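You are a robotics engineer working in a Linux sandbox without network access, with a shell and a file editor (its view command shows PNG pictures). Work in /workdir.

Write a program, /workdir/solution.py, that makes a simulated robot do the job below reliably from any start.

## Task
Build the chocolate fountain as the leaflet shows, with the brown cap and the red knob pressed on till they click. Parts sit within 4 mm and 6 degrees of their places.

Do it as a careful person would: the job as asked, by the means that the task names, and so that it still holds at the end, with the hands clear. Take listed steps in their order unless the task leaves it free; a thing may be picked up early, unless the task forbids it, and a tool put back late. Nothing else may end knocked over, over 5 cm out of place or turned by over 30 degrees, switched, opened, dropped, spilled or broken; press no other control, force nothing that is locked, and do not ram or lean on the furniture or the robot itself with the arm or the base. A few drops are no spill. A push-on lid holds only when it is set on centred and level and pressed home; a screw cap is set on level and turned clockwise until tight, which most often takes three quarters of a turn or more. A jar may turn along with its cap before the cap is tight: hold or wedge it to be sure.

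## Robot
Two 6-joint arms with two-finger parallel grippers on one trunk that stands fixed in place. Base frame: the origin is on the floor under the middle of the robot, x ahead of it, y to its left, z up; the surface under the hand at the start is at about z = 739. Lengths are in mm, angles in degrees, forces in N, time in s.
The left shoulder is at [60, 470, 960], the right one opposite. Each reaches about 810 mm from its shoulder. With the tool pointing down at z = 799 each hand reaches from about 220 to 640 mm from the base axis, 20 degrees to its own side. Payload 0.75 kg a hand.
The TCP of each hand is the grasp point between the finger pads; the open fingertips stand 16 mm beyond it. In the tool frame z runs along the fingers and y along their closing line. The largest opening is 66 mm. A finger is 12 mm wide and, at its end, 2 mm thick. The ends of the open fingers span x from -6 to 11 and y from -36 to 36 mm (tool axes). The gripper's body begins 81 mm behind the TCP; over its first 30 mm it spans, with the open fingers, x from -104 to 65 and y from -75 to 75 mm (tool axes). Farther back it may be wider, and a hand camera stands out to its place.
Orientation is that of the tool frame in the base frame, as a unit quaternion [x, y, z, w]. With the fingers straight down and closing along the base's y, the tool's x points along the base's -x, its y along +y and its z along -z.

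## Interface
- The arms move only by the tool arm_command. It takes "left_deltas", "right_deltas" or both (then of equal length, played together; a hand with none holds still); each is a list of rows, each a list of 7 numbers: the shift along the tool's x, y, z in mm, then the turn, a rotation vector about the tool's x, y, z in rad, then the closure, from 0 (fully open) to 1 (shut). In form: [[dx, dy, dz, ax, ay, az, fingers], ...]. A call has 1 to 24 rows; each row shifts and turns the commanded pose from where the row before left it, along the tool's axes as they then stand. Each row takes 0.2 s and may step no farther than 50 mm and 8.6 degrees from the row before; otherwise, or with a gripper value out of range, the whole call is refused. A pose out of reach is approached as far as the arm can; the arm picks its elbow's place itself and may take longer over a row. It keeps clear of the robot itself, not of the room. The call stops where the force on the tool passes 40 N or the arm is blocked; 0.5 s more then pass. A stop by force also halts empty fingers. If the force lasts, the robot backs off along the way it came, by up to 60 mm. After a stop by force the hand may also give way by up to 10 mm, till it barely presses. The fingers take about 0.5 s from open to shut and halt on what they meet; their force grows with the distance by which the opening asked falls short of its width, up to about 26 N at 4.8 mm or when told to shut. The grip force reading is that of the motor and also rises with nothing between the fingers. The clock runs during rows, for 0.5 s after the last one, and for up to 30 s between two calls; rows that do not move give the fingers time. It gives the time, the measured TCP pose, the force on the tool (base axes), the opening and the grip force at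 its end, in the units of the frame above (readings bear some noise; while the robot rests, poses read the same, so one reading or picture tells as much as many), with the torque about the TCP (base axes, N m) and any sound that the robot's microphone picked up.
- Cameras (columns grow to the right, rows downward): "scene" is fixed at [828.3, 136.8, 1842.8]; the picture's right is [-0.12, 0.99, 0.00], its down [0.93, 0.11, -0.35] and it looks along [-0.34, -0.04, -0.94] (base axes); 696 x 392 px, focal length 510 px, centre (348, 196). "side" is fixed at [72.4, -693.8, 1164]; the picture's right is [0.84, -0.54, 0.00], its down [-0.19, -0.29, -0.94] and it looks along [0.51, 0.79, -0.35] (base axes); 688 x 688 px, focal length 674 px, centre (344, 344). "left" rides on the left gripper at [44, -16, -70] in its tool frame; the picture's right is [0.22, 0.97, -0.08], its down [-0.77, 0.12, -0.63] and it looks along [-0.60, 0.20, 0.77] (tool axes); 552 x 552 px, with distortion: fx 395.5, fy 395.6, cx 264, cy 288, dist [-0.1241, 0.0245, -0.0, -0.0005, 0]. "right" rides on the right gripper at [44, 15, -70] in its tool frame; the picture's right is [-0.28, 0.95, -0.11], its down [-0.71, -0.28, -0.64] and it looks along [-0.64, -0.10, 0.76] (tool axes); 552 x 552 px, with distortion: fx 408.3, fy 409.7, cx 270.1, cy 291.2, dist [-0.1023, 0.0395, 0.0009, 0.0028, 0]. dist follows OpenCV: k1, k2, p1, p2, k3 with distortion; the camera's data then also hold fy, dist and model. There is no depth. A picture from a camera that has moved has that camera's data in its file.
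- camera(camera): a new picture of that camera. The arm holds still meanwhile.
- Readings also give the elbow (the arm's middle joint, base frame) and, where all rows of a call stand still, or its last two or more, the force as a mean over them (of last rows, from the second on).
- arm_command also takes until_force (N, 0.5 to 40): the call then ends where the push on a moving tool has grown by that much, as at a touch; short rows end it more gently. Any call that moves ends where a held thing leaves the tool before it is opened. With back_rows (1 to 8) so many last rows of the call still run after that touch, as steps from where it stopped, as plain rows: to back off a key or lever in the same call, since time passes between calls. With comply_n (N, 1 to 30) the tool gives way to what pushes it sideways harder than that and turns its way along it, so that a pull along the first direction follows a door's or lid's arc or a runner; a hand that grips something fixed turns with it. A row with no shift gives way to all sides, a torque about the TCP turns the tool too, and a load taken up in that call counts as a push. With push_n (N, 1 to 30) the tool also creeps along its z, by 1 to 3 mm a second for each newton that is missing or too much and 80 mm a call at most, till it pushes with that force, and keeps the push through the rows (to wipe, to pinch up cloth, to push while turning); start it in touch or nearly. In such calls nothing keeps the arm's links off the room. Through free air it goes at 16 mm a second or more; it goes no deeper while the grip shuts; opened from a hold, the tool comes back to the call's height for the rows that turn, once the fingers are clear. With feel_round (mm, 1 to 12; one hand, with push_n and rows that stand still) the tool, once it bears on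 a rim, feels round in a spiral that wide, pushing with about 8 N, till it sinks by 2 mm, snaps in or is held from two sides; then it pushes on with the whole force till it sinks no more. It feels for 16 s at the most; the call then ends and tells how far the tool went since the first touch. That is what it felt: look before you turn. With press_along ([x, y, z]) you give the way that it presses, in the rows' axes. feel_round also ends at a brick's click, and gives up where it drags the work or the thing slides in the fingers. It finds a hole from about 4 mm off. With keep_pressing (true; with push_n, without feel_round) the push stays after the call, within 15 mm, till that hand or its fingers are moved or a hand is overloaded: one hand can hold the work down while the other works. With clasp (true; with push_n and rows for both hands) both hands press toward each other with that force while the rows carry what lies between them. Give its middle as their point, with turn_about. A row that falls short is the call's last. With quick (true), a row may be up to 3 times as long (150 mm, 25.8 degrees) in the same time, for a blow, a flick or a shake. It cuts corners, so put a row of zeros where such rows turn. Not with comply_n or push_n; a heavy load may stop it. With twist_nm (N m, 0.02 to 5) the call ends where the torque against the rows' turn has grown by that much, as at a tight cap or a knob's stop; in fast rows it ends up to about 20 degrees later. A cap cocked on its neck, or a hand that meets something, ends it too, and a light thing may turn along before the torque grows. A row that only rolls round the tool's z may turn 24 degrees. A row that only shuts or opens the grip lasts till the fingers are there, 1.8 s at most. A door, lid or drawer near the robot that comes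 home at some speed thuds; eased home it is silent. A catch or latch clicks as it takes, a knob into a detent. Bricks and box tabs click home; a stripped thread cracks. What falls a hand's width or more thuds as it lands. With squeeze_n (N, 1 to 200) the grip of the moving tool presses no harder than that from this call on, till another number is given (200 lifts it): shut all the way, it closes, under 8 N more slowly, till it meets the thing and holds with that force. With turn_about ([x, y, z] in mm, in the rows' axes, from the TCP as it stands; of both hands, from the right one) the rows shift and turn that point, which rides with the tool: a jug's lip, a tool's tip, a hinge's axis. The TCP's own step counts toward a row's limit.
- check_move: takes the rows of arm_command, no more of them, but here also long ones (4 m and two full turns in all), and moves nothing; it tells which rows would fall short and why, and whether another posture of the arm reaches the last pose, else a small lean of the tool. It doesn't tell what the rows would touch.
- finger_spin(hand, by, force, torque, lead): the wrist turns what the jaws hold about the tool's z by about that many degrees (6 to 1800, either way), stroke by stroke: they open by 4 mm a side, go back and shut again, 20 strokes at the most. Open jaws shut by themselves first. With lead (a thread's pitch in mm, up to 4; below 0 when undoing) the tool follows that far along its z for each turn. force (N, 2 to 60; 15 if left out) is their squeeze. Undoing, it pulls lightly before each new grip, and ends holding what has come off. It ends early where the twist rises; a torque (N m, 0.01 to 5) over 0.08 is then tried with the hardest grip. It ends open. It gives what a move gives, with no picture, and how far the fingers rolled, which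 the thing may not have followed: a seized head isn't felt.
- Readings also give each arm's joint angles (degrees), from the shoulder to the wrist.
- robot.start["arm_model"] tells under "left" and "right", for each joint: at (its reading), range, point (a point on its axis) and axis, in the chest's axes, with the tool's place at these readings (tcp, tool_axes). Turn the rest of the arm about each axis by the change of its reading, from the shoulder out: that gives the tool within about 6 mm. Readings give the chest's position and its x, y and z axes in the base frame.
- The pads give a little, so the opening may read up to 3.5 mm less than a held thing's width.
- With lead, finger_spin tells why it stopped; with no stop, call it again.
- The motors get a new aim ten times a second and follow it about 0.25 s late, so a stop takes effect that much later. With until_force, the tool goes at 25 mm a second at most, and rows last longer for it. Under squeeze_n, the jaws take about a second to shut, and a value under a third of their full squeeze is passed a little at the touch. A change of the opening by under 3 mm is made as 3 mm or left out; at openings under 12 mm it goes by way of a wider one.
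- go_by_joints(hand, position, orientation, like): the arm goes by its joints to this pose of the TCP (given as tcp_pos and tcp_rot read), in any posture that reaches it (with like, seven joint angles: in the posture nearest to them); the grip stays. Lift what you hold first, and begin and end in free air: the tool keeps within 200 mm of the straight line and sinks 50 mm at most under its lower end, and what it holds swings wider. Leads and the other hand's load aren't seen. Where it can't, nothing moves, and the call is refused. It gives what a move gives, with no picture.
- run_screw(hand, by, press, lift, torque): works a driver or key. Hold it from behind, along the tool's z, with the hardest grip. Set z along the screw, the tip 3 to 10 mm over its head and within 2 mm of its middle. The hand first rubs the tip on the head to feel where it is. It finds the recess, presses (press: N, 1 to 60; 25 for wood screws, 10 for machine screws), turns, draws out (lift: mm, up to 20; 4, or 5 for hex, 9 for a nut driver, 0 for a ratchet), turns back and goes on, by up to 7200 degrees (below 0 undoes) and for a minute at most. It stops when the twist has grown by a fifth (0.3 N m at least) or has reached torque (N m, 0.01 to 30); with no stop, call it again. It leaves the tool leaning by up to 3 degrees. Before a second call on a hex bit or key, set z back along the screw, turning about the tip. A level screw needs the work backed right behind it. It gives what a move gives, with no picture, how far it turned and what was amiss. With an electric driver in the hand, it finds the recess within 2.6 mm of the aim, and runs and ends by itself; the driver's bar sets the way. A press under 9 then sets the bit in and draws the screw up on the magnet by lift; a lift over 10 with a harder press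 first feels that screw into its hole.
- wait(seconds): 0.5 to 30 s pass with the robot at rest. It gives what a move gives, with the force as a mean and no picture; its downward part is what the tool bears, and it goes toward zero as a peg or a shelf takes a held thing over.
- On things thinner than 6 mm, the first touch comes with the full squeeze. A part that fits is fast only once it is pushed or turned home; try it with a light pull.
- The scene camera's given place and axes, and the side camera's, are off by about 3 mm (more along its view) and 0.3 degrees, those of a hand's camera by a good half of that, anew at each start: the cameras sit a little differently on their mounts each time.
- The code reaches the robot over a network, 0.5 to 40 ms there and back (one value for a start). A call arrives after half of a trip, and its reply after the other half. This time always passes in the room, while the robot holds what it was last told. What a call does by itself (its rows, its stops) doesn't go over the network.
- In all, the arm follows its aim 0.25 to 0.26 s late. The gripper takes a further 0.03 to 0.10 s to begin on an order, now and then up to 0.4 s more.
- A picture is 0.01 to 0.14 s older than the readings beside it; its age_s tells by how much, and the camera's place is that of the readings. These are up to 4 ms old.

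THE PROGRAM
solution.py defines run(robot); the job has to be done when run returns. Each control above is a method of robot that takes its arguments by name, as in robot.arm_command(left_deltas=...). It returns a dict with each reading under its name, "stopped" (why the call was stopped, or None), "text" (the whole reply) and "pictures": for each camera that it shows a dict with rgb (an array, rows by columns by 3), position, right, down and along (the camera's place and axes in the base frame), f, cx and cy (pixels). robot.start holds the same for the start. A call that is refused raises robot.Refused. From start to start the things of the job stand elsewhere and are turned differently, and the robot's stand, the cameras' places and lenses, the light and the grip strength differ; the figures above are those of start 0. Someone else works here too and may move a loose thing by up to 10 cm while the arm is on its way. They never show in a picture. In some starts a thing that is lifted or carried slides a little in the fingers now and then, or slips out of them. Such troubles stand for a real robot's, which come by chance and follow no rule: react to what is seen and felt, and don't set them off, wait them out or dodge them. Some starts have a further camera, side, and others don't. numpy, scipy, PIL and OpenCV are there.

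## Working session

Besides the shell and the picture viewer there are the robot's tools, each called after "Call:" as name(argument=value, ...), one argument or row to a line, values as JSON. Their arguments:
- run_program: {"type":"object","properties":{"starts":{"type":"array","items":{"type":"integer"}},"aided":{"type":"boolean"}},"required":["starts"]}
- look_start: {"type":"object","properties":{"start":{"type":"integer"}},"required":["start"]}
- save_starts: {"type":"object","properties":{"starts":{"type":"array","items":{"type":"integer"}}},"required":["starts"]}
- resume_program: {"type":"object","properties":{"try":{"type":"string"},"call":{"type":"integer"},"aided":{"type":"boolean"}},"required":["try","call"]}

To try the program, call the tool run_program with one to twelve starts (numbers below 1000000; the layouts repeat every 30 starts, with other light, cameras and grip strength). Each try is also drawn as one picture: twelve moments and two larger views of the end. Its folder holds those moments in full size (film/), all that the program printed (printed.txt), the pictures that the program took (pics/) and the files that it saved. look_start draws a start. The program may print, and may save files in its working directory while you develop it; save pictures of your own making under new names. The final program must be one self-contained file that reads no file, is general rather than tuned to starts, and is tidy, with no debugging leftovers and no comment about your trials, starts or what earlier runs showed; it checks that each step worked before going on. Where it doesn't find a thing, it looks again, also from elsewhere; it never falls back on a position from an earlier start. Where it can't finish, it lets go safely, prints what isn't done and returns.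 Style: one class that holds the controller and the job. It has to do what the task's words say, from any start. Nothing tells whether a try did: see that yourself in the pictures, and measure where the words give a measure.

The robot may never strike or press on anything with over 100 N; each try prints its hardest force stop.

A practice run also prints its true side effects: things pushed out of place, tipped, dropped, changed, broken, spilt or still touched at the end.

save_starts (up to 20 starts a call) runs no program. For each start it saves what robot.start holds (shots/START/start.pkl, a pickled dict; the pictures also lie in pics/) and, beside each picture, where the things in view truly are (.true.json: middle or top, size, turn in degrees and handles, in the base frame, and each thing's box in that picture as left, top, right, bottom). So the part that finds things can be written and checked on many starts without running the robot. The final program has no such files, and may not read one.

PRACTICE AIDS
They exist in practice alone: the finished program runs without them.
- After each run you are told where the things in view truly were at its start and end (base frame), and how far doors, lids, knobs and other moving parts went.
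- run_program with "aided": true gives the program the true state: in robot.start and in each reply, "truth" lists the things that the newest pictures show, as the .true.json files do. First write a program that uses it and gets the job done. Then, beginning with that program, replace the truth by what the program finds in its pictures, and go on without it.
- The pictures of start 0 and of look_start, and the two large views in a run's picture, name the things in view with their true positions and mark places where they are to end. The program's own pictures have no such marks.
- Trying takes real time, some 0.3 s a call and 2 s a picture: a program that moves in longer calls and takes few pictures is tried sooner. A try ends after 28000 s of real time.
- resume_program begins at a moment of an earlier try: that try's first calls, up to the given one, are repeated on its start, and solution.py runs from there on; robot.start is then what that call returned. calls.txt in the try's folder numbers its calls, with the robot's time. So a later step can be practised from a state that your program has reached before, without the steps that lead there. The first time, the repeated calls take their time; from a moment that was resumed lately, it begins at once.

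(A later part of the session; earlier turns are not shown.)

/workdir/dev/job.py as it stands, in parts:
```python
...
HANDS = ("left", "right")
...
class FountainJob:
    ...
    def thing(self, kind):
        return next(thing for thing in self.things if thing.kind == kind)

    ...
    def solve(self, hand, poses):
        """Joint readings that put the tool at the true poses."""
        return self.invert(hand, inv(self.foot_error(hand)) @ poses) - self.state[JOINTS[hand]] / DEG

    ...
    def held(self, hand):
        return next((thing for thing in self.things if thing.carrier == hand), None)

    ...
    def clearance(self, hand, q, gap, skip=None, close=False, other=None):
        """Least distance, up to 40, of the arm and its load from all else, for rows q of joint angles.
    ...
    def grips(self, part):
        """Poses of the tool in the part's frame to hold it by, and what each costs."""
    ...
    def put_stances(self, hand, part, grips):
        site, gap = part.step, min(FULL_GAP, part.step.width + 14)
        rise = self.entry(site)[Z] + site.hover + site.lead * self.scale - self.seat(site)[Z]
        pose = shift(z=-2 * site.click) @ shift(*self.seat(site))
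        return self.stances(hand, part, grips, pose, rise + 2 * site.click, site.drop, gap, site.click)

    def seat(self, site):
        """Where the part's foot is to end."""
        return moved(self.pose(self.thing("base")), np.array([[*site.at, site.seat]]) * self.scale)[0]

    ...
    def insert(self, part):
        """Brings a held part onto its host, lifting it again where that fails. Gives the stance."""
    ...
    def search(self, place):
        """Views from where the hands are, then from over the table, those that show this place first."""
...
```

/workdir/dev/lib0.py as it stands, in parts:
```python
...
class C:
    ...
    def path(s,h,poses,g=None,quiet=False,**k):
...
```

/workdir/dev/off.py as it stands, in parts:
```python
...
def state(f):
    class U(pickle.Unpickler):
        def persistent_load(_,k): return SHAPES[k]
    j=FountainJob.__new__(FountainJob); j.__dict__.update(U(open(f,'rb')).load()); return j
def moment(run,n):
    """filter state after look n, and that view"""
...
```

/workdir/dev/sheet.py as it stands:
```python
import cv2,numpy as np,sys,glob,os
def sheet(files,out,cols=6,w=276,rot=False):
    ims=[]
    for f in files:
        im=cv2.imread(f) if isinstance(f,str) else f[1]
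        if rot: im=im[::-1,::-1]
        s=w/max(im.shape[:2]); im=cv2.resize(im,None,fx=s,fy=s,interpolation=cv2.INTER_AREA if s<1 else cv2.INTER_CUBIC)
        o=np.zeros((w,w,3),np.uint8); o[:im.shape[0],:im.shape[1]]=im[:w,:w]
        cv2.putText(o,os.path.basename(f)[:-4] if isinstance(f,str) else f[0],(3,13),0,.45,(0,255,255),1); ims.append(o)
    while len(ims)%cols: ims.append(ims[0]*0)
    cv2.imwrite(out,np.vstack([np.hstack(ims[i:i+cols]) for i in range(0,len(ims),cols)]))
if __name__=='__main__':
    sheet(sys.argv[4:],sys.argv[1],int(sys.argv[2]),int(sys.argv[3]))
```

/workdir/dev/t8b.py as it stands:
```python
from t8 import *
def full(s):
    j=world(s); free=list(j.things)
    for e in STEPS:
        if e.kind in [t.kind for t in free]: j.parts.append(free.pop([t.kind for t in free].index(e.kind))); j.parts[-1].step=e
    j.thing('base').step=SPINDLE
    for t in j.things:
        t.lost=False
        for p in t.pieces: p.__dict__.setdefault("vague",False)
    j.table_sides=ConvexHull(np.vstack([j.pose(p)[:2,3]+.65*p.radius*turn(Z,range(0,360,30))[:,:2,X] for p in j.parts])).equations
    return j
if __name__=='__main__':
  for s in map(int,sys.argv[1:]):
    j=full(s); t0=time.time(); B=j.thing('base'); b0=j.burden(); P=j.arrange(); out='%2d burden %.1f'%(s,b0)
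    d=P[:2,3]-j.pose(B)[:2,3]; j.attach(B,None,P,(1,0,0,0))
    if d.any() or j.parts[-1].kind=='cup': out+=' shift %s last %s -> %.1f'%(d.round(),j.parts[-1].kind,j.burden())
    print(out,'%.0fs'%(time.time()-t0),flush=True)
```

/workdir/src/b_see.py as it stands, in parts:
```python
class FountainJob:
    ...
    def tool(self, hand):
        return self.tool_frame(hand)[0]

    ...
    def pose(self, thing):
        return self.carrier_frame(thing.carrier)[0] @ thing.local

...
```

```bash
cd /workdir; sed -n '395,489p' runs/035_start22/log.txt | cut -c1-170
```

```text
   #151 look r: base 0.67 sh0.23 sp1 su4 [-0.9  0.2  0.7] [0.  0.2]; short spacer 0.77 sh0.55 sp1 su2 [0.1 0.1 0.4] [0.  0.1]; seal 0.78 sh0.81 sp0 su17 [-0.6  0.3  0.7] 
   #152 look l: base -; short spacer 0.87 sh1.00 sp0 su1 [-0.   0.1  0. ] [-0. -0.]; seal 0.72 sh0.32 sp0 su0 [-0.1  0.   0.1] [ 0. -0.]
  SINK @152 short spacer short spacer -48 845.03 5.20 push=8
    aim [-5.   1.6] [ 0.2  0.1 -0.3] over entry 25.6 seat 44.6
   #153 t218 l 4r [454.   56.1 873.6] F [-0.7 -0.3  0.6] gap 47.6 30.8   
    aim [-1.  -2.2] [-0.3 -0.4 -0.1] over entry 17.3 seat 36.3
   #154 t219 l 3r [454.1  53.4 871.8] F [ 0.2 -0.5  1.8] gap 47.6 31.3   
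    aim [-1.5  0.6] [0.1 0.3 0.1] over entry 15.6 seat 34.6
   #155 t220 l 2r [454.1  53.3 869.2] F [ 0.8 -0.2  2.1] gap 47.6 30.9   
    aim [-1.6  0.7] [0.1 0.3 0.1] over entry 13.0 seat 31.9
  -> sink True
   #156 look r: base 0.48 sh0.19 sp0 su1 [-0.1 -0.1 -0.1] [-0.  0.]; short spacer 0.47 sh0.57 sp0 su8 [ 0.1 -0.2 -0.2] [-0.1  0.1]; seal BAD 0.38 sh0.53 sp0 su5 [ 0.1 -0.
   #157 look l: base -; short spacer 0.84 sh1.00 sp0 su4 [ 0.1  0.  -0. ] [0. 0.]; seal 0.70 sh0.37 sp1 su1 [0.1 0.1 0. ] [-0.   0.1]
  SINK @157 short spacer short spacer -48 838.21 2.40 push=8
    aim [-1.7  0.8] [0.1 0.2 0.1] over entry 12.7 seat 31.7
   #158 t222 l 3r [451.8  53.2 866. ] F [ 0.8 -0.1  2.1] gap 47.6 31.4   
    aim [0.8 0.9] [-0.1 -0.1  0.1] over entry 9.5 seat 28.5
   #159 t223 l 3r [450.3  54.6 862.5] F [ 0.1 -1.3  1.3] gap 47.6 31.0   
    aim [ 2.3 -0.6] [-0.2 -0.3  0.1] over entry 6.0 seat 25.0
  -> sink True
   #160 look r: base 0.50 sh0.17 sp0 su1 [-0.  -0.1 -0. ] [-0.  0.]; short spacer 0.52 sh0.57 sp0 su6 [ 0.1 -0.2 -0.2] [-0.  0.]; seal BAD 0.39 sh0.37 sp0 su2 [ 0.1 -0.1 
   #161 look l: base -; short spacer 0.73 sh1.00 sp0 su4 [0.  0.  0.1] [0. 0.]; seal 0.75 sh0.33 sp0 su1 [ 0. -0.  0.] [0.  0.1]
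  -> approach True
  THREAD @161 short spacer hand=left cost=0.00 drop=0.00 heading=-48 rise=32.73 gap=61 tilt=29
  SINK @161 short spacer short spacer -48 833.34 2.50 (1.50, 2.50, 3.50)
    aim [ 2.2 -0.5] [-0.2 -0.3  0.1] over entry 5.8 seat 24.8
   #162 t224 l 4r [451.9  54.6 859.3] F [0.  0.  1.2] gap 47.6 31.3   
    aim [ 0.5 -0.6] [-0.3 -0.  -0.1] over entry 2.6 seat 21.6
   #163 t225 l 3r [452.7  54.  858.1] F [ 0.2 -0.2  1.6] gap 47.6 30.7   
    aim [-0.5  0.1] [-0.1  0.3 -0.1] over entry 1.4 seat 20.4
  -> sink True
   #164 look r: base 0.51 sh0.17 sp0 su0 [-0. -0. -0.] [-0.  0.]; short spacer 0.75 sh0.57 sp1 su3 [ 0.3 -0.4 -0.6] [ 0.5 -0. ]; seal BAD 0.42 sh0.35 sp0 su0 [ 0.  -0.1  
   #165 look l: base -; short spacer 0.77 sh1.00 sp1 su7 [-0.1  0.1  0.4] [-0.3 -0.1]; seal 0.78 sh0.32 sp1 su0 [ 0.1 -0.   0. ] [ 0.2 -0. ]
    aim [-0.8  0.3] [-0.2  0.4 -0.1] over entry 1.1 seat 20.2
  SINK @165 short spacer short spacer -48 816.39 6 (1.50, 2.00)
    aim [-0.8  0.3] [-0.2  0.4 -0.1] over entry 1.1 seat 20.2
   #166 t227 l 3r [453.4  53.  856.9] F [-0.1  1.   3.8] gap 47.6 31.3   
    aim [-1.6  1.4] [ 0.1  0.6 -0.2] over entry -0.1 seat 19.0
   #167 t228 l 1r [453.3  52.9 856.8] F [0.6 0.  3.5] gap 47.6 30.9   
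  JIGGLE @167 left [456.2  49.2 832.4] 1.50
   #168 t231 l 16r [452.7  53.1 856.1] F [-0.9  1.5  5.8] gap 47.6 30.7   
    aim [-0.7  1.3] [ 0.2  0.3 -0.6] over entry -0.9 seat 18.2
   #169 t232 l 1r [452.7  53.1 856.1] F [ 1.4 -0.9  5.9] gap 47.6 30.9   
  JIGGLE @169 left [455.4  49.2 831.6] 2.00
   #170 t238 l 24r [451.9  53.3 855.8] F [-0.4  1.7  3.7] gap 47.6 30.8   
    aim [0.1 1. ] [-0.1  0.3 -0.4] over entry -1.2 seat 17.8
  -> sink False
  PRESS @170 left [453.8  50.3 836.2] [12.  -0.1 24. ] 0
   #171 t238 l 2r [451.9  53.2 855.7] F [-1.7  2.7  6.9] gap 47.6 30.8   
   #172 t239 l 2r [452.7  52.4 854.8] F [-0.8  1.2  9.7] gap 47.6 30.5   
   #173 t241 l 4r [452.6  52.3 853.9] F [ 2.1 -2.3  9.9] gap 47.6 30.7   
   #174 t242 l 4r [451.7  53.8 851.7] F [ 1.7 -1.2 10.9] gap 47.6 30.5   
   #175 t243 l 4r [450.1  55.2 847.9] F [ 3.8 -2.9 10.8] gap 47.3 29.6   
   #176 t245 l 4r [449.6  56.4 845.8] F [ 1.3 -1.7 14.5] gap 47.3 29.5   
   #177 t246 l 4r [449.7  56.1 844.3] F [-0.5  2.2 20.4] gap 47.1 30.0   
   #178 t247 l 4r [449.7  56.  840.4] F [-2.8  3.9 19.5] gap 46.8 28.8   
   #179 t249 l 4r [449.9  55.7 833.6] F [ 0.7 -2.  18.4] gap 45.5 24.9   
   #180 t250 l 3r [449.6  55.6 832.6] F [ 1.6 -1.8  2.4] gap 45.5 30.6   
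  -> thread True
   #181 t251 l 3r [449.7  55.6 832.6] F [ 0.3 -0.4  6.2] gap 45.5 30.0   
  REACH @181 left [451.9  52.6 871.3] 4
   #182 t252 l 5r [445.7  60.7 856.1] F [-0.5  0.7 -3.3] gap 45.5 30.8   
   #183 t253 l 2r [450.6  55.8 868.6] F [ 0.3 -0.1 -4.2] gap 45.5 30.3   
   #184 look l: base -; short spacer BAD 0.33 sh1.00 sp8 su7 [ 0.5 -0.1  4.6] [-2.  -1.9]
  LIKELIEST @184 short spacer ((left, [456.2  48.3 853.5], (2, 4, 6, 0)), (left, [459.1  45.2 846.7], (2, 4, 6, 0)), (left, [462.   42.  839.9], (2, 4, 6, 0)), (left, [46
  -> likeliest 0.79
  SEATED @184 seal (right, left)
   #185 look r: base 0.52 sh0.21 sp0 su0 [-0.  -0.  -0.1] [-0. -0.]
   #186 look l: base -
  LIKELIEST @186 seal ((base, [455.2  49.8 803.5], (1.20, 1.50, 1.50, 0)), (base, [454.9  50.4 822.6], (1.50, 2, 5, 0)), (base, [455.2  49.8 813. ], (1.20, 7.37, 4, 0)), 
  -> likeliest 0.71
  -> seated False
  TRUE seal [-0.1 -0.6 70.5] tilt 11 yaw 19 est [ 0.6 -0.8 67.5] tilt 10.4
  STUCK in drift it hasn't pressed the seal home
SET_DOWN @186 short spacer
  TRAVEL @186 right [  9.7 -29.6 127.7  -0.7  80.    4.4] 66.00
   #187 t259 r 15r [ 266.1 -434.2 1017.1] F [2.8 1.2 1.8] gap 66.0 0.1   
SET_DOWN @187 short spacer
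  REACH @187 left [452.2  52.4 861. ] 5 1
   #188 t264 l 3r [451.9  55.4 863.4] F [-4.   4.8  1.8] gap 45.5 30.5   
  REACH @188 left [453.4  52.2 855.5] 5 1
   #189 t265 l 2r [452.6  54.7 855.2] F [-2.6  3.7  0. ] gap 45.5 31.3   
  REACH @189 left [454.2  51.5 847.3] 5 1
   #190 t266 l 2r [451.7  53.8 846.9] F [-3.1  3.   0.5] gap 45.5 30.7   
  REACH @190 left [453.4  50.6 839. ] 5 1
   #191 t267 l 2r [450.8  52.9 834. ] F [-3.5  5.1  0.5] gap 45.5 30.8   
  REACH @191 left [452.6  49.7 826.1] 5 1
   #192 t268 l 2r [452.1  51.8 833.1] F [-7.8 10.  11. ] gap 45.5 30.4   
  LOSE @192 short spacer None
   #193 t269 l 2r [451.7  51.5 826.6] F [-2.2  1.6  0.9] gap 66.0 0.0   
  REACH @193 left [436.9  66.6 877.8] 10 2
   #194 t271 l 7r [433.7  71.5 870.5] F [ 4.6 -4.9 -1.8] gap 66.0 0.0   
  TRAVEL @194 left [ -9.1 -29.1 127.    1.9  83.3  -9.8] 66.00
   #195 t275 l 16r [ 257.1  443.4 1018.8] F [ 3.6 -0.3  0.8] gap 66.0 0.1   
END calls 195 t 274.6
```

```bash
cd /workdir; cat dev/off.py | head -60; ls runs/035_start22/ov | tr '\n' ' ' | tail -c 400
```

```text
import sys,pickle,time,glob; sys.path.insert(0,'/workdir/dev')
from job import *
from sheet import sheet
np.set_printoptions(suppress=True,precision=2,linewidth=220)
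NAME={'fountain base':'base','fountain basin':'basin','shaft seal':'seal','tower tube':'tube','tower crown':'crown','white auger':'auger','auger guide':'guide','skewer cup':'cup','auger cap':'cap','switch knob':'knob'}
STARTS=[0,1,2,5,9,12,16,21,26,28]
def load(s):
    V,T,_=pickle.load(open(f'/workdir/runs/010_start{s}/views.pkl','rb'))
    st=pickle.load(open(f'/workdir/shots/{s}/start.pkl','rb'))
    j=FountainJob(Record(start=st)); views=[j.make_view(*v) for v in V]
    for t in T: t['kind']=NAME.get(t['name'],t['name'])
    return j,views,T
def overlay(j,v,z=1,things=None,fingers=True):
    j.place_view(v); S=j.screens(v)
    im=cv2.resize((255*(v.rgb[:,:,::-1]/255.)**.7).astype(np.uint8),None,fx=z,fy=z,interpolation=cv2.INTER_CUBIC)
    dot=lambda p,c: cv2.circle(im,tuple((((p+.5)*z-.5)*16).astype(int)),14,c,-1,cv2.LINE_AA,4)
    for t in things or j.things:
        rel=inv(v.pose)@j.pose(t); o=j.outline(v,t,rel,S)
        if o:
            p,n,_=j.draw(v,o,rel); off,w=j.edge_peaks(v,p,n,3); f=(w*np.exp(-.5*(off/1.3)**2)).max(1)
            for a,b in zip(p,f): dot(a,(0,255,0) if b>.4 else (255,0,255))
    if fingers:
      for s in S:
        if s.thing is None:
            for pc in s.pieces:
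                for a,b in pc.edges:
                    P=moved(s.pose,np.linspace(a,b,25)); u=j.pixels(v,P)
                    for p in u[j.in_frame(v,u)]: dot(p,(255,200,0))
    return im
def calib(s):
    j,views,T=load(s); H=[v for v in views if v.camera in HANDS]
    ok=[j.calibrate_mount(v) for v in H[::3]]
    b=j.new_thing('base',shift(*T[0]['centre'][:2])@turn(Z,T[0]['yaw'])); j.adopt(b,(6,0,0,2))
    for v in H: j.study(v,[b])
    for t in T[1:]:
        if t['kind']!='auger': j.adopt(j.new_thing(t['kind'],shift(*t['centre'][:2])),(4,0,0,0))
    for v in H: j.study(v,j.things)
    for v in views: j.place_view(v)
    print(s,sum(ok),j.state[12:15],j.state[36:39],j.table.round(1),T[0]['foot_top_z'][0],round(sum(sum(t['size']) for t in T)/2947.3,4),j.scale.round(4))
    return j,views,T
def rect(j,v,F,a0,a1,b0,b1,k=1,st=50):
    A,B=np.meshgrid(np.arange(a0,a1,1/k),np.arange(b0,b1,1/k)); u=j.pixels(v,moved(inv(v.pose)@F,np.c_[A.ravel(),B.ravel(),0*A.ravel()])).reshape(*A.shape,2).astype(np.float32)
    im=cv2.remap(v.rgb[:,:,::-1].copy(),u,None,cv2.INTER_CUBIC); o=im.copy()
    if not st: return im
    for a in range(a0,a1,st): cv2.line(o,(int((a-a0)*k),0),(int((a-a0)*k),1999),(0,160,0) if a else (0,0,255)); cv2.putText(im,str(a),(int((a-a0)*k),30),0,.4,(255,0,0))
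    for z in range(b0,b1,st): cv2.line(o,(0,int((z-b0)*k)),(1999,int((z-b0)*k)),(0,160,0) if z else (0,0,255)); cv2.putText(im,str(z),(0,int((z-b0)*k)),0,.4,(255,0,0))
    return cv2.addWeighted(im,.7,o,.3,0)
def state(f):
    class U(pickle.Unpickler):
        def persistent_load(_,k): return SHAPES[k]
    j=FountainJob.__new__(FountainJob); j.__dict__.update(U(open(f,'rb')).load()); return j
def moment(run,n):
    """filter state after look n, and that view"""
    d=glob.glob('/workdir/runs/*%s'%run.replace(':','_start'))[0]; j=state(f'{d}/ov/{n:03d}.pkl')
    if hasattr(j,'pic'): cam,p=j.pic; p=dict(p,rgb=cv2.imdecode(p['rgb'],1))
    else:
        import json
        k=sorted(glob.glob(d+'/ov/*.pkl')).index(f'{d}/ov/{n:03d}.pkl')-len(glob.glob(d+'/ov/*.pkl')); f=sorted(glob.glob(d+'/pics/*.png'))[k]
        p=json.load(open(f[:-3]+'json')); p['rgb']=cv2.imread(f)[:,:,::-1]; cam=f.split('_')[-1][:-4]
    return j,j.make_view(cam,p,j.reading)
109.jpg 109.pkl 114.jpg 114.pkl 115.jpg 115.pkl 119.jpg 119.pkl 120.jpg 120.pkl 125.jpg 125.pkl 126.jpg 126.pkl 130.jpg 130.pkl 131.jpg 131.pkl 134.jpg 134.pkl 137.jpg 137.pkl 144.jpg 144.pkl 146.jpg 146.pkl 149.jpg 149.pkl 151.jpg 151.pkl 152.jpg 152.pkl 156.jpg 156.pkl 157.jpg 157.pkl 160.jpg 160.pkl 161.jpg 161.pkl 164.jpg 164.pkl 165.jpg 165.pkl 184.jpg 184.pkl 185.jpg 185.pkl 186.jpg 186.pkl 
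```

```bash
cd /workdir; cat > dev/t40.py <<'E'
import re,glob,sys
for f in sorted(glob.glob('/workdir/runs/03[2-9]_*/log.txt')+glob.glob('/workdir/runs/0[4-9]*_*/log.txt')):
    if len(sys.argv)>1 and not any(a in f for a in sys.argv[1:]): continue
    L=open(f).read().split('\n'); out=''; on=False; pr=False; last=''
    for l in L:
        m=re.search(r'TRUE seal \[(.*?)\] tilt (\S+)',l)
        if m:
            last='z%s t%s'%(m.group(1).split()[2],m.group(2))
            if on: out+=' => '+last; on=False
        if l.startswith('DRIFT'): on=True; out+=' | '+last+':'
        if on and l.strip().startswith('PRESS '): pr=True; z0=None
        elif pr:
            m=re.match(r'\s*#\d+ t\d+ \w \d+r \[(.*?)\] F \[(.*?)\] gap (\S+)',l)
            if m:
                z=float(m.group(1).split()[2]); g=float(m.group(3))
                if z0 is None: z0=z; g0=g
                out+=' %.0f/%.0f%s'%(z0-z,float(m.group(2).split()[2]),'(%.1f)'%(g0-g) if g0-g>0.45 else '')
            else: pr=False
    print(f.split('/')[3].replace('_start',':'),out[:260])
E
python3 dev/t40.py 033 034 035
```

```text
033:1  | z82.6 t17: | z82.6 t17: 0/8 1/12 => z66.2 t0
033:17  | z85.6 t4: 0/5 0/8 0/11 0/15 => z66.3 t0
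033:21  | z84.3 t2: 0/16 2/14 3/16 6/16 9/17 => z65.5 t0
033:24  | z82. t9: 0/13 1/12 3/14 6/16 9/17 12/18 12/20(0.6) 13/23(0.6) 14/28(0.6) 14/34(0.6) 14/39(0.6) 14/8(0.6) => z65.9 t0
033:26 
033:29  | z85.5 t2: 0/12 2/12 4/14 => z66.1 t0
033:4  | z83.5 t4: 0/6 0/8 4/9 5/13 6/17 6/20 6/25 7/29 10/26 10/6 => z65.1 t0
033:7  | z82.8 t2: 0/4 0/7 1/9 4/7 => z64.9 t0
034:1  | z84.7 t3: 0/5 0/9 2/10 => z66.2 t0
034:16  | z85. t2: 0/4 0/5 0/10(0.5) 0/10(0.5) 1/12(0.5) 2/15(0.5) => z66.3 t1
034:2  | z84.9 t2: | z84.9 t2: 0/7 => z65.8 t0
034:20  | z85.7 t2: 0/10 0/12 3/14 => z66.3 t0
034:26  | z85.1 t2: | z85.1 t2: 0/5 0/8 1/9 => z65.7 t0
034:27  | z84.2 t6: 0/6 0/7 4/7 5/7 8/8 => z65.5 t0
034:29  | z84.6 t1: 0/12 0/12 3/13 6/14 8/14 11/14 14/16 14/19 15/22 18/22 18/11 => z66.1 t0
034:8  | z83.5 t7: 0/9 1/11 => z67.3 t3
035:11  | z83.1 t6: 0/1 0/7 0/10 0/9 1/12 3/14 => z65.6 t0
035:12  | z83.7 t5: 0/10 0/14 3/15 5/15 9/16 => z65.8 t0
035:18  | z85.4 t0: 0/7 0/6 0/8 1/9 => z65.8 t0
035:19  | z85.5 t2: 0/7 2/7 3/10 3/16 3/18 3/21 3/25 3/26 5/27 8/26 8/6 => z65.8 t0
035:22  | z84.9 t2: 0/7 1/10 2/10 4/11 8/11 10/14 11/20(0.5) 15/20(0.8) 22/18(2.1) 23/2(2.1) => z70.5 t11
035:23  | z84.9 t2: 0/9 0/12 2/11 5/14 7/15 => z65.2 t0
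035:24  | z85. t2: 0/12 1/13 3/13 6/14 8/14 13/16 13/21 14/21 16/24 16/26 16/29 18/30 18/8 => z65.9 t0
035:25  | z83. t8: => z65.6 t0
035:28  | z86. t2: 0/10 3/8 6/11 6/15 6/18 6/20 6/25 6/28 7/29 7/33 9/33 8/7 => z65.6 t0
035:9  | z84.8 t2: => z66.1 t0
```

```bash
cd /workdir; n=$(grep -n "THREAD.*short spacer" runs/035_start25/log.txt | head -1 | cut -d: -f1); sed -n "$((n+8)),$((n+52))p" runs/035_start25/log.txt | cut -c1-130
```

```text
    aim [ 0.3 -0.2] [-1.1 -0.6 -0.5] over entry -1.0 seat 17.7
  -> sink True
   #185 look r: base 0.68 sh0.43 sp0 su1 [ 0.1 -0.  -0. ] [ 0. -0.]; short spacer 0.74 sh0.45 sp1 su2 [-0.4  0.3  0.7] [0.6 1.1]; 
   #186 look l: base -; short spacer 0.60 sh0.89 sp1 su8 [ 0.4 -0.3  0.3] [-0.4 -0.7]; seal 0.44 sh0.48 sp1 su2 [-0.   0.2  0. ] [
    aim [0.2 0.2] [-1.3 -1.  -0.5] over entry -0.1 seat 18.6
  SINK @186 short spacer short spacer -48 814.53 6 (1.50, 2.00)
    aim [0.2 0.2] [-1.3 -1.  -0.5] over entry -0.1 seat 18.6
   #187 t248 l 3r [471.4  21.  857.4] F [-4.6  4.9  5.3] gap 45.9 30.6   
    aim [-0.7  0.7] [-1.2 -0.8 -0.5] over entry -1.2 seat 17.6
   #188 t249 l 1r [471.4  21.  857.4] F [-5.   5.2  4.7] gap 45.9 31.3   
  JIGGLE @188 left [470.9  31.9 829.1] 1.50
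   #189 t252 l 16r [471.6  19.6 857.2] F [-1.2  2.   4.9] gap 45.9 30.8   
    aim [-0.9  2.2] [-1.1 -0.8 -0.3] over entry -1.3 seat 17.4
   #190 t253 l 1r [471.6  19.5 856.8] F [ 2.7 -4.6  6.3] gap 45.9 31.0   
  JIGGLE @190 left [471.1  30.4 828.9] 2.00
   #191 t258 l 24r [470.6  21.1 855.5] F [-0.3 -0.5  5.1] gap 45.9 30.6   
    aim [0.1 0.4] [-1.8 -0.9 -0.2] over entry -3.0 seat 15.7
  MOVED shaft seal [470.  31. 822.] [470.  31. 817.] 2
   #192 t260 l 3r [470.5  20.8 850.2] F [ 3.  -4.5  8. ] gap 45.9 30.7   
    aim [-0.1  0.9] [-1.4 -0.7 -0.1] over entry -8.4 seat 10.4
   #193 t261 l 3r [470.5  20.7 848.4] F [ 1.9 -2.  10. ] gap 45.9 30.7   
    aim [-0.2  1.1] [-1.4 -0.5 -0.1] over entry -10.2 seat 8.6
  -> sink False
  PRESS @193 left [472.   29.3 833.9] [ 9.4  0.1 24.8] 0
  MOVED shaft seal [470.  31. 815.] [470.  31. 809.] 1
   #194 t262 l 4r [469.8  21.1 842.1] F [ 3.5 -2.8  7.2] gap 45.9 31.0   
   #195 t263 l 4r [469.3  21.5 841.2] F [-2.6  1.8  8.5] gap 45.9 30.4   
   #196 t265 l 4r [469.2  21.5 841. ] F [ 2.5 -2.2 12.1] gap 45.9 30.7   
   #197 t266 l 4r [469.2  21.5 840.8] F [-1.   0.9 16.8] gap 45.9 30.9   
   #198 t267 l 4r [469.2  21.8 840.2] F [-2.4  2.3 19.4] gap 45.9 30.2   
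   #199 t269 l 4r [469.2  22.  839.8] F [-3.4  4.6 23.6] gap 45.9 30.6   
   #200 t270 l 4r [469.2  22.  839.7] F [-7.3  7.7 25.6] gap 45.9 31.2   
   #201 t271 l 4r [469.3  21.8 839.8] F [-6.6  7.5 29.7] gap 45.9 30.8   
   #202 t272 l 4r [469.3  21.6 831.3] F [ 0.6 -0.8 25.7] gap 45.5 30.2   
   #203 t274 l 3r [469.3  21.9 831.5] F [-1.3  1.4  9.9] gap 45.5 29.8   
  -> thread True
   #204 t275 l 3r [469.5  21.5 831.8] F [-2.6  3.2  2.1] gap 45.5 29.9   
  REACH @204 left [471.1  30.2 868.6] 4
   #205 t276 l 5r [468.1  23.8 856.8] F [ 0.4  0.4 -3.1] gap 45.5 29.2   
   #206 t277 l 2r [469.7  22.5 870.9] F [ 0.1  0.  -3.7] gap 45.5 29.4   
   #207 look l: base -; short spacer 0.70 sh1.00 sp7 su21 [-0.1 -0.6  9. ] [-2.  -0.8]
  SEATED @207 seal (right, left)
   #208 look r: base 0.66 sh0.50 sp0 su0 [ 0. -0.  0.] [ 0. -0.]
   #209 look l: base -
  LIKELIEST @209 seal ((base, [469.1  33.9 801.6], (1.20, 1.50, 1.50, 0)), (base, [468.9  33.2 820.5], (1.50, 2, 5, 0)), (base, [4
```

```bash
cd /workdir; sed -n '60,$p' dev/off.py; cat > tmp/q.py <<'E'
import sys; sys.path.insert(0,'dev')
from off import *
ims=[]
for n in (164,165,185,186):
    im=cv2.imread('runs/035_start22/ov/%d.jpg'%n); ims.append(cv2.resize(im,(560,560)))
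cv2.imwrite('tmp/a.jpg',np.vstack([np.hstack(ims[:2]),np.hstack(ims[2:])]))
for n in (165,186):
    j,v=moment('035:22',n); p=j.held('left'); print(p.local, j.pose(p)[:3,2], j.pose(j.thing('seal'))[:3,2], j.tool('left')[:3,:3])
E
python3 tmp/q.py
```

```text
    return j,j.make_view(cam,p,j.reading)
def section(j,v,pose,r,z0,z1,k=5,st=10):
    d=v.pose[:3,3]-pose[:3,3]; P=pose@turn(Z,np.degrees(np.arctan2(*(inv(pose)[:3,:3]@d)[1::-1]))+90)@turn(X,-90)
    return rect(j,v,P@np.diag([j.scale]*3+[1]),-r,r,-z1,-z0,k,st)
def crop(run,n,kind,size=400,z=None,r=None,ov=False):
    j,v=moment(run,n); c=[t for t in j.things if t.kind==kind]; t=min(c,key=lambda t:norm(j.pose(t)[:3,3]-v.pose[:3,3]))
    P=moved(inv(v.pose)@j.pose(t),np.array([[0,0,t.middle[2] if z is None else z]])*j.scale); p=j.pixels(v,P)[0]; r=int((r or t.bound*1.1)*v.focal[0]/P[0,2])
    k=size/(2*r); im=overlay(j,v,k,[t],False) if ov else cv2.resize((255*(v.rgb[:,:,::-1]/255.)**.7).astype(np.uint8),None,fx=k,fy=k,interpolation=cv2.INTER_CUBIC)
    return cv2.getRectSubPix(im,(size,size),tuple(map(float,p*k)))[::-1,::-1]
def grid(ims,cols=4,f='/workdir/tmp/a.jpg'):
    while len(ims)%cols: ims.append(ims[0]*0)
    cv2.imwrite(f,np.vstack([np.hstack(ims[i:i+cols]) for i in range(0,len(ims),cols)]))
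[[-0.51  0.71 -0.48 12.02]
 [ 0.81  0.58  0.   -0.09]
 [ 0.28 -0.39 -0.88 23.96]
 [ 0.    0.    0.    1.  ]] [-0.01 -0.    1.  ] [-0.03  0.01  1.  ] [[-0.58  0.74  0.33]
 [ 0.65  0.67 -0.35]
 [-0.48  0.01 -0.88]]
[[-0.56  0.78 -0.28  5.15]
 [ 0.81  0.58 -0.01  0.03]
 [ 0.15 -0.23 -0.96 17.38]
 [ 0.    0.    0.    1.  ]] [-0.15  0.14  0.98] [-0.03  0.01  1.  ] [[-0.59  0.74  0.32]
 [ 0.65  0.68 -0.34]
 [-0.47  0.01 -0.88]]
```

View /workdir/tmp/a.jpg

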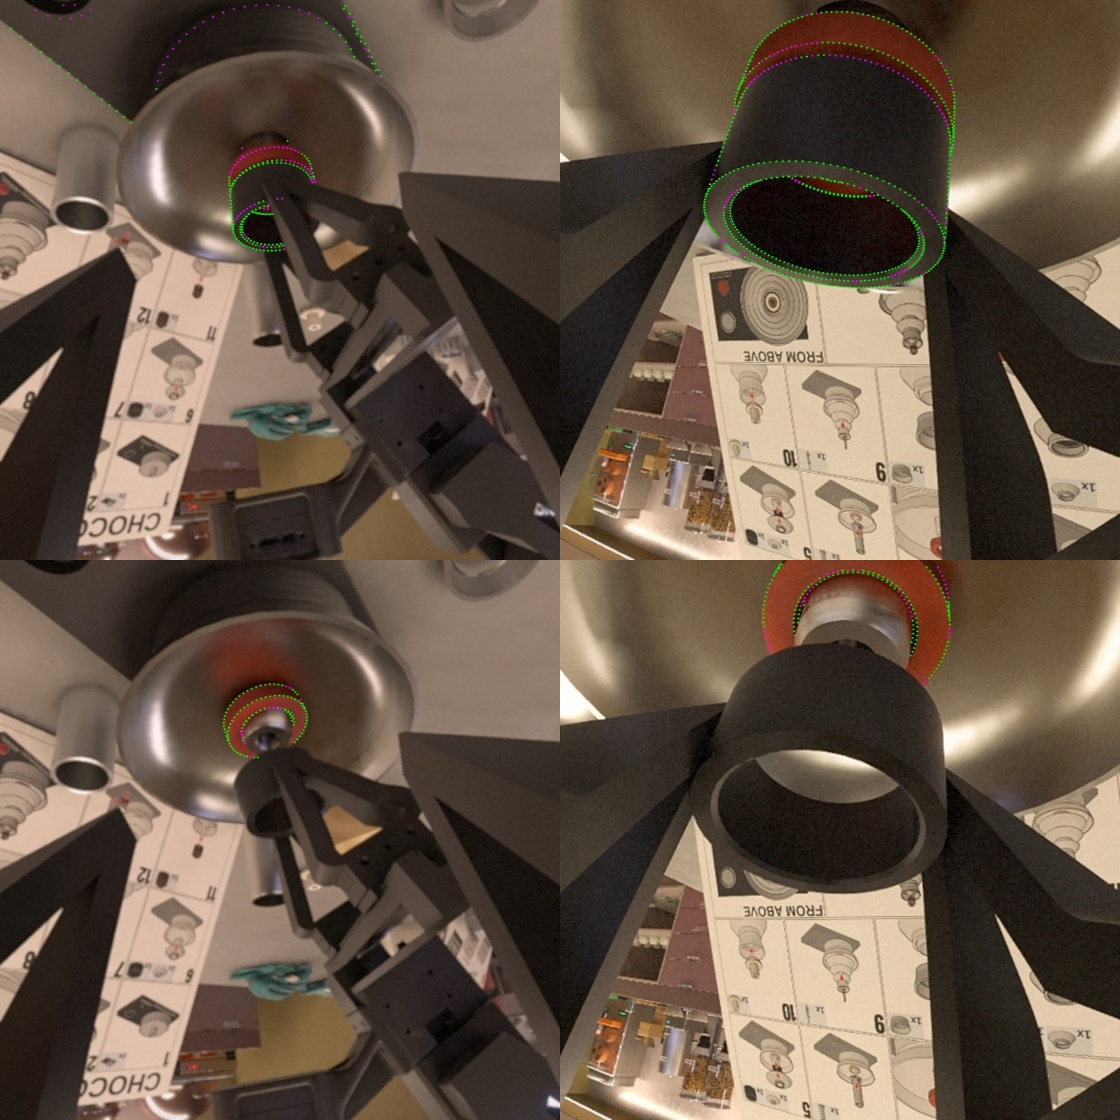

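```bash
cd /workdir; grep -n "INSTALL.*knob\|MAKE_ROOM\|DRAW_BASE" runs/035_start24/log.txt | cut -c1-120; cat dev/t8c.py; cat > dev/t41.py <<'E'
import sys,re; sys.path.insert(0,'/workdir/dev')
from off import *
for run in sys.argv[1:]:
    d=glob.glob('/workdir/runs/*%s'%run.replace(':','_start'))[0]
    m=re.search(r'INSTALL @(\d+) knob',open(d+'/log.txt').read())
    if not m: continue
    j=state(f'{d}/ck/{m.group(1)}.pkl'); p=j.thing('knob'); grips,costs=j.grips(p); out=[]
    for h in HANDS:
        for s,c in zip(j.put_stances(h,p,grips),costs):
            if np.isfinite(s.cost):
                q=j.solve(h,s.tool); out.append((s.cost+c,'%s t%.0f c%.1f q2 %.1f room %.0f'%(h[0],np.degrees(np.arctan2(s.grip[0,2],-s.grip[2,2])),s.cost+c,q[1],j.clearance(h,q[None],s.gap,p,close=True,other=())[0])))
    print(run,j.seat(p.step).round(),' | '.join(o for _,o in sorted(out)[:5]))
E
export OMP_NUM_THREADS=1; python3 dev/t41.py 035:24 033:24 034:1 033:21 034:26 034:29 034:27 035:19 035:28 | cut -c1-220
```

```text
43:MAKE_ROOM @42
190:DRAW_BASE @42 base [432.6  98.  744.7]
604:MAKE_ROOM @145
2386:INSTALL @944 knob
2554:INSTALL @1034 knob
import re
from t8b import *
for s in map(int,sys.argv[1:]):
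    j=full(s); out=['%2d'%s]; t0=time.time()
    def set_down(part,spot): out.append('{%s %d,%d}'%(part.kind,*spot[:2,3])); j.attach(part,None,spot,(1,0,0,0))
    def draw_base(B,P): out.append('BASE%s%s'%((P-j.pose(B))[:2,3].round(),[t.kind for t in j.in_the_way(P)] or '')); j.attach(B,None,P,(1,0,0,0))
    j.take=lambda *a:0; j.set_down=set_down; j.draw_base=draw_base; j.make_room(); out.append('%.0fs'%(time.time()-t0))
    for i in range(15):
        if i==1: out.append('|'); j.make_room()
        part=j.parts[i]
        for _ in range(3):
            c,st,spot=j.plan(part)
            if spot is None: break
            out.append('[%s %s>%d,%d]'%(part.kind,st.hand[0],*spot[:2,3])); j.attach(part,None,spot,(1,0,0,0))
        out.append('FAIL %s%s'%(part.kind,j.pose(part)[:2,3].round()) if c>99 else '%s%d'%(st.hand[0],np.degrees(np.arctan2(st.grip[0,2],-st.grip[2,2])))+('!%.0f'%c if c>4 else ''))
        if 4<c<99:
            p,=j.put_stances(st.hand,part,st.grip[None]); q=j.solve(st.hand,shift(z=np.linspace(0,p.rise-p.drop,5))@p.tool)
            out.append('(%s take %.1f put %.1f room %.0f strain %.1f)'%(part.kind,st.cost,p.cost,j.clearance(st.hand,q,p.gap,part,True,()).min(),j.strain(q).max()))
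        j.attach(part,j.thing('base'),shift(*j.seat(part.step)),(1,1,1,0))
        if part.kind=='seal':
            j.attach(part,j.thing('base'),shift(z=20)@j.pose(part),(1,1,1,0)); S={p:p.step for p in j.parts if p.kind=='short spacer'}
            for p in S: p.step=DRIFT
            out.append('D%.0f'%min(j.plan(p)[0] for p in S))
            for p in S: p.step=S[p]
            j.attach(part,j.thing('base'),shift(*j.seat(part.step)),(1,1,1,0))
    out=[o for o in out if not re.fullmatch(r'[lr]-?\d+',o)]
    print(*out,flush=True)
035:24 [515.  51. 770.] r t-45 c13.6 q2 64.1 room 8 | r t60 c13.9 q2 62.2 room 7 | r t53 c15.5 q2 65.0 room 7 | r t-38 c19.4 q2 69.1 room 8 | r t45 c21.6 q2 68.5 room 7Traceback (most recent call last):
  File "/workdir/dev/t41.py", line 9, in <module>
    for s,c in zip(j.put_stances(h,p,grips),costs):
                   ~~~~~~~~~~~~~^^^^^^^^^^^
  File "/workdir/dev/job.py", line 1280, in put_stances
    return self.stances(hand, part, grips, pose, rise + 2 * site.click, site.drop, gap, site.click)
           ~~~~~~~~~~~~^^^^^^^^^^^^^^^^^^^^^^^^^^^^^^^^^^^^^^^^^^^^^^^^^^^^^^^^^^^^^^^^^^^^^^^^^^^^
  File "/workdir/dev/job.py", line 1260, in stances
    column = np.maximum.accumulate(costs_at(tools, tried[:, None])[:, ::-1], axis=1)[:, ::-1]
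                                   ~~~~~~~~^^^^^^^^^^^^^^^^^^^^^^^
  File "/workdir/dev/job.py", line 1254, in costs_at
    room = self.clearance(hand, q[able], gap, part, close=True, other=())
  File "/workdir/dev/job.py", line 1192, in clearance
    if close and (piece.vague or i < 2):
                  ^^^^^^^^^^^
AttributeError: 'types.SimpleNamespace' object has no attribute 'vague'
```

```bash
cd /workdir; export OMP_NUM_THREADS=1; python3 dev/t41.py 034:1 034:26 034:29 034:27 035:19 035:28 034:2 034:8 034:16 034:20 035:9 035:11 035:12 035:18 035:23| cut -c1-150; python3 dev/lg.py 035:24 944 1005 | cut -c1-900; sed -n '2386,2554p' runs/035_start24/log.txt | grep "TRAVEL\|THREAD" | cut -c1-150
```

```text
034:1 [615.  28. 767.] l t-38 c15.3 q2 66.1 room 7 | l t-45 c15.5 q2 61.7 room 7 | l t60 c16.6 q2 63.1 room 6 | l t45 c17.7 q2 64.0 room 6 | l t53 c17
034:26 [523.  -5. 764.] l t-22 c7.7 q2 63.0 room 10 | l t23 c8.7 q2 64.4 room 9 | l t-30 c9.6 q2 56.6 room 8 | l t30 c10.0 q2 57.6 room 8 | l t-38 c12
034:29 [501. 112. 755.] l t-7 c4.5 q2 62.8 room 12 | l t-22 c21.5 q2 61.8 room 5 | l t-15 c23.6 q2 61.4 room 5 | r t60 c24.7 q2 69.4 room 6 | l t-30 c
034:27 [308.  -9. 761.] r t-7 c0.8 q2 51.4 room 15 | r t-15 c2.4 q2 56.7 room 13 | l t-15 c2.5 q2 41.3 room 13 | l t23 c4.2 q2 38.7 room 11 | r t15 c4
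035:19 [410.  33. 767.] l t-7 c2.3 q2 58.7 room 14 | r t-7 c3.7 q2 61.4 room 13 | r t-15 c4.1 q2 55.0 room 11 | r t15 c4.2 q2 58.8 room 11 | l t-15 c4
035:28 [412.  53. 768.] l t-7 c1.2 q2 53.2 room 14 | l t-15 c3.2 q2 55.2 room 12 | r t15 c4.0 q2 61.0 room 12 | r t-15 c4.4 q2 60.4 room 12 | l t0 c5.
034:2 [381.  32. 766.] l t-7 c2.3 q2 44.4 room 15 | l t15 c3.0 q2 43.0 room 12 | l t-15 c3.2 q2 42.3 room 12 | r t15 c5.2 q2 61.4 room 11 | l t23 c5.3
034:8 [ 420. -125.  769.] r t15 c3.4 q2 34.8 room 11 | r t-7 c3.7 q2 36.5 room 12 | r t-15 c4.4 q2 33.3 room 12 | r t0 c5.2 q2 40.5 room 11 | r t23 c5
034:16 [ 527. -122.  757.] r t15 c2.8 q2 50.5 room 12 | r t-15 c3.1 q2 48.3 room 13 | r t-7 c3.2 q2 53.1 room 13 | r t23 c4.1 q2 45.3 room 11 | r t-22
034:20 [439. -13. 756.] r t-15 c2.1 q2 52.2 room 13 | r t-7 c2.4 q2 57.0 room 16 | r t15 c3.4 q2 52.8 room 11 | r t23 c3.4 q2 48.1 room 11 | r t-22 c3
035:9 [477. -48. 771.] r t-7 c2.0 q2 55.3 room 15 | r t15 c3.0 q2 50.8 room 12 | r t-15 c3.1 q2 49.7 room 13 | r t23 c3.9 q2 46.1 room 11 | r t-22 c4.
035:11 [503. 138. 772.] l t-7 c0.8 q2 52.4 room 16 | l t-15 c2.0 q2 50.5 room 13 | l t15 c3.2 q2 53.6 room 11 | l t23 c3.8 q2 48.2 room 11 | l t-22 c3
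035:12 [411.  41. 760.] l t-7 c1.0 q2 53.9 room 15 | l t-15 c2.4 q2 55.2 room 13 | r t-15 c2.8 q2 57.7 room 13 | r t-7 c4.0 q2 64.0 room 15 | r t23 c4
035:18 [459. -98. 772.] r t-15 c2.3 q2 40.2 room 13 | r t23 c3.7 q2 37.3 room 11 | r t-22 c4.2 q2 37.5 room 11 | r t15 c5.7 q2 41.1 room 13 | r t-30 c
035:23 [446. -23. 768.] r t-7 c1.6 q2 53.8 room 15 | r t-15 c2.4 q2 50.1 room 13 | r t15 c3.8 q2 49.4 room 13 | r t23 c4.0 q2 45.1 room 11 | r t-22 c4
 #944 l:  -> likeliest 0.82 -> seated True
TRUE cup [-1.2 -0.2 9.7] tilt 0 yaw 11 est [-0.6 -0.5 9.3] tilt 0.5
TRUE cup [-1.2 -0.2 9.7] tilt 0 yaw 11 est [-0.6 -0.5 9.3] tilt 0.5
INSTALL @944 knob
TAKE @944 knob hand=right cost=0.24 drop=0.00 heading=6 rise=35 gap=56.60 tilt=-38 #947 r: knob 0.96 #950 r: knob 0.91
CLOSE_ON @955 right knob #957 r: knob 0.96 #959 r: knob 0.95
TRUE knob [-166. -90.5 32.1] tilt 0 yaw 32 est [-166.2 -89.3 31.] tilt 0.6
PUT @959 knob #962 r: knob 0.94 #964 l: knob 0.85 #965 r: knob 0.93 (30.6|-4.,2.6) (29.1|-1.1,-0.8) (23.4|-0.7,-0.8) (17.1|1.5,0.) (7.0|0.3,0.3) #970 l: knob 0.84 #971 r: knob 0.69 -> likeliest 0.91 (5.3|0.6,0.7) #972 l: knob 0.81 #973 r: knob 0.94 (5.1|0.5,0.7) (3.4|0.9,1.) (3.6|0.3,0.8) (3.6|-0.5,0.1) J (-3.0|0.4,0.4) #979 l: knob 0.78 sp1 su10 [-0.2 0.3 1.5] [1. -1.1] #980 r: knob 0.89 (-1.3|0.1,0.5) (-1.3|0.1,0.5) (0.4|-0.2,-0.8) J (-0.0|-1.4,-1.8) J (-2.6|0.3,0.7) (-2.3|-0.1,0.3) -> sink False
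PRESS @986 right [514.7 41.9 782.9] [-3.8 -0.1 18.6] 0 #995 l:  #996 r:  -> likeliest 0.80 -> seated False
TRUE knob [-0.5 -0.7 24.1] tilt 0 yaw 32 est [0.3 -0. 23.7] tilt 7.4
TAMP @996 right knob
PRESS @1000 right [514.6 46.6 801.6] [-4.5 0. 16.] 34.00 34.00
  TRAVEL @944 left [-10.1 -29.2 127.    3.2  82.7  -6.1] 66.00
  TRAVEL @945 right [38.4 41.1 86.2 43.8 57.8 69.7] 56.60
  TRAVEL @959 right [ 41.8  65.8  34.3  30.5  54.9 123.3] 44.60
  TRAVEL @962 left [-65.1  44.1  45.   22.4  87.6 -80.7] 66.00
  THREAD @973 knob hand=right cost=15.42 drop=0.00 heading=-93 rise=33.11 gap=44.60 tilt=-38
```

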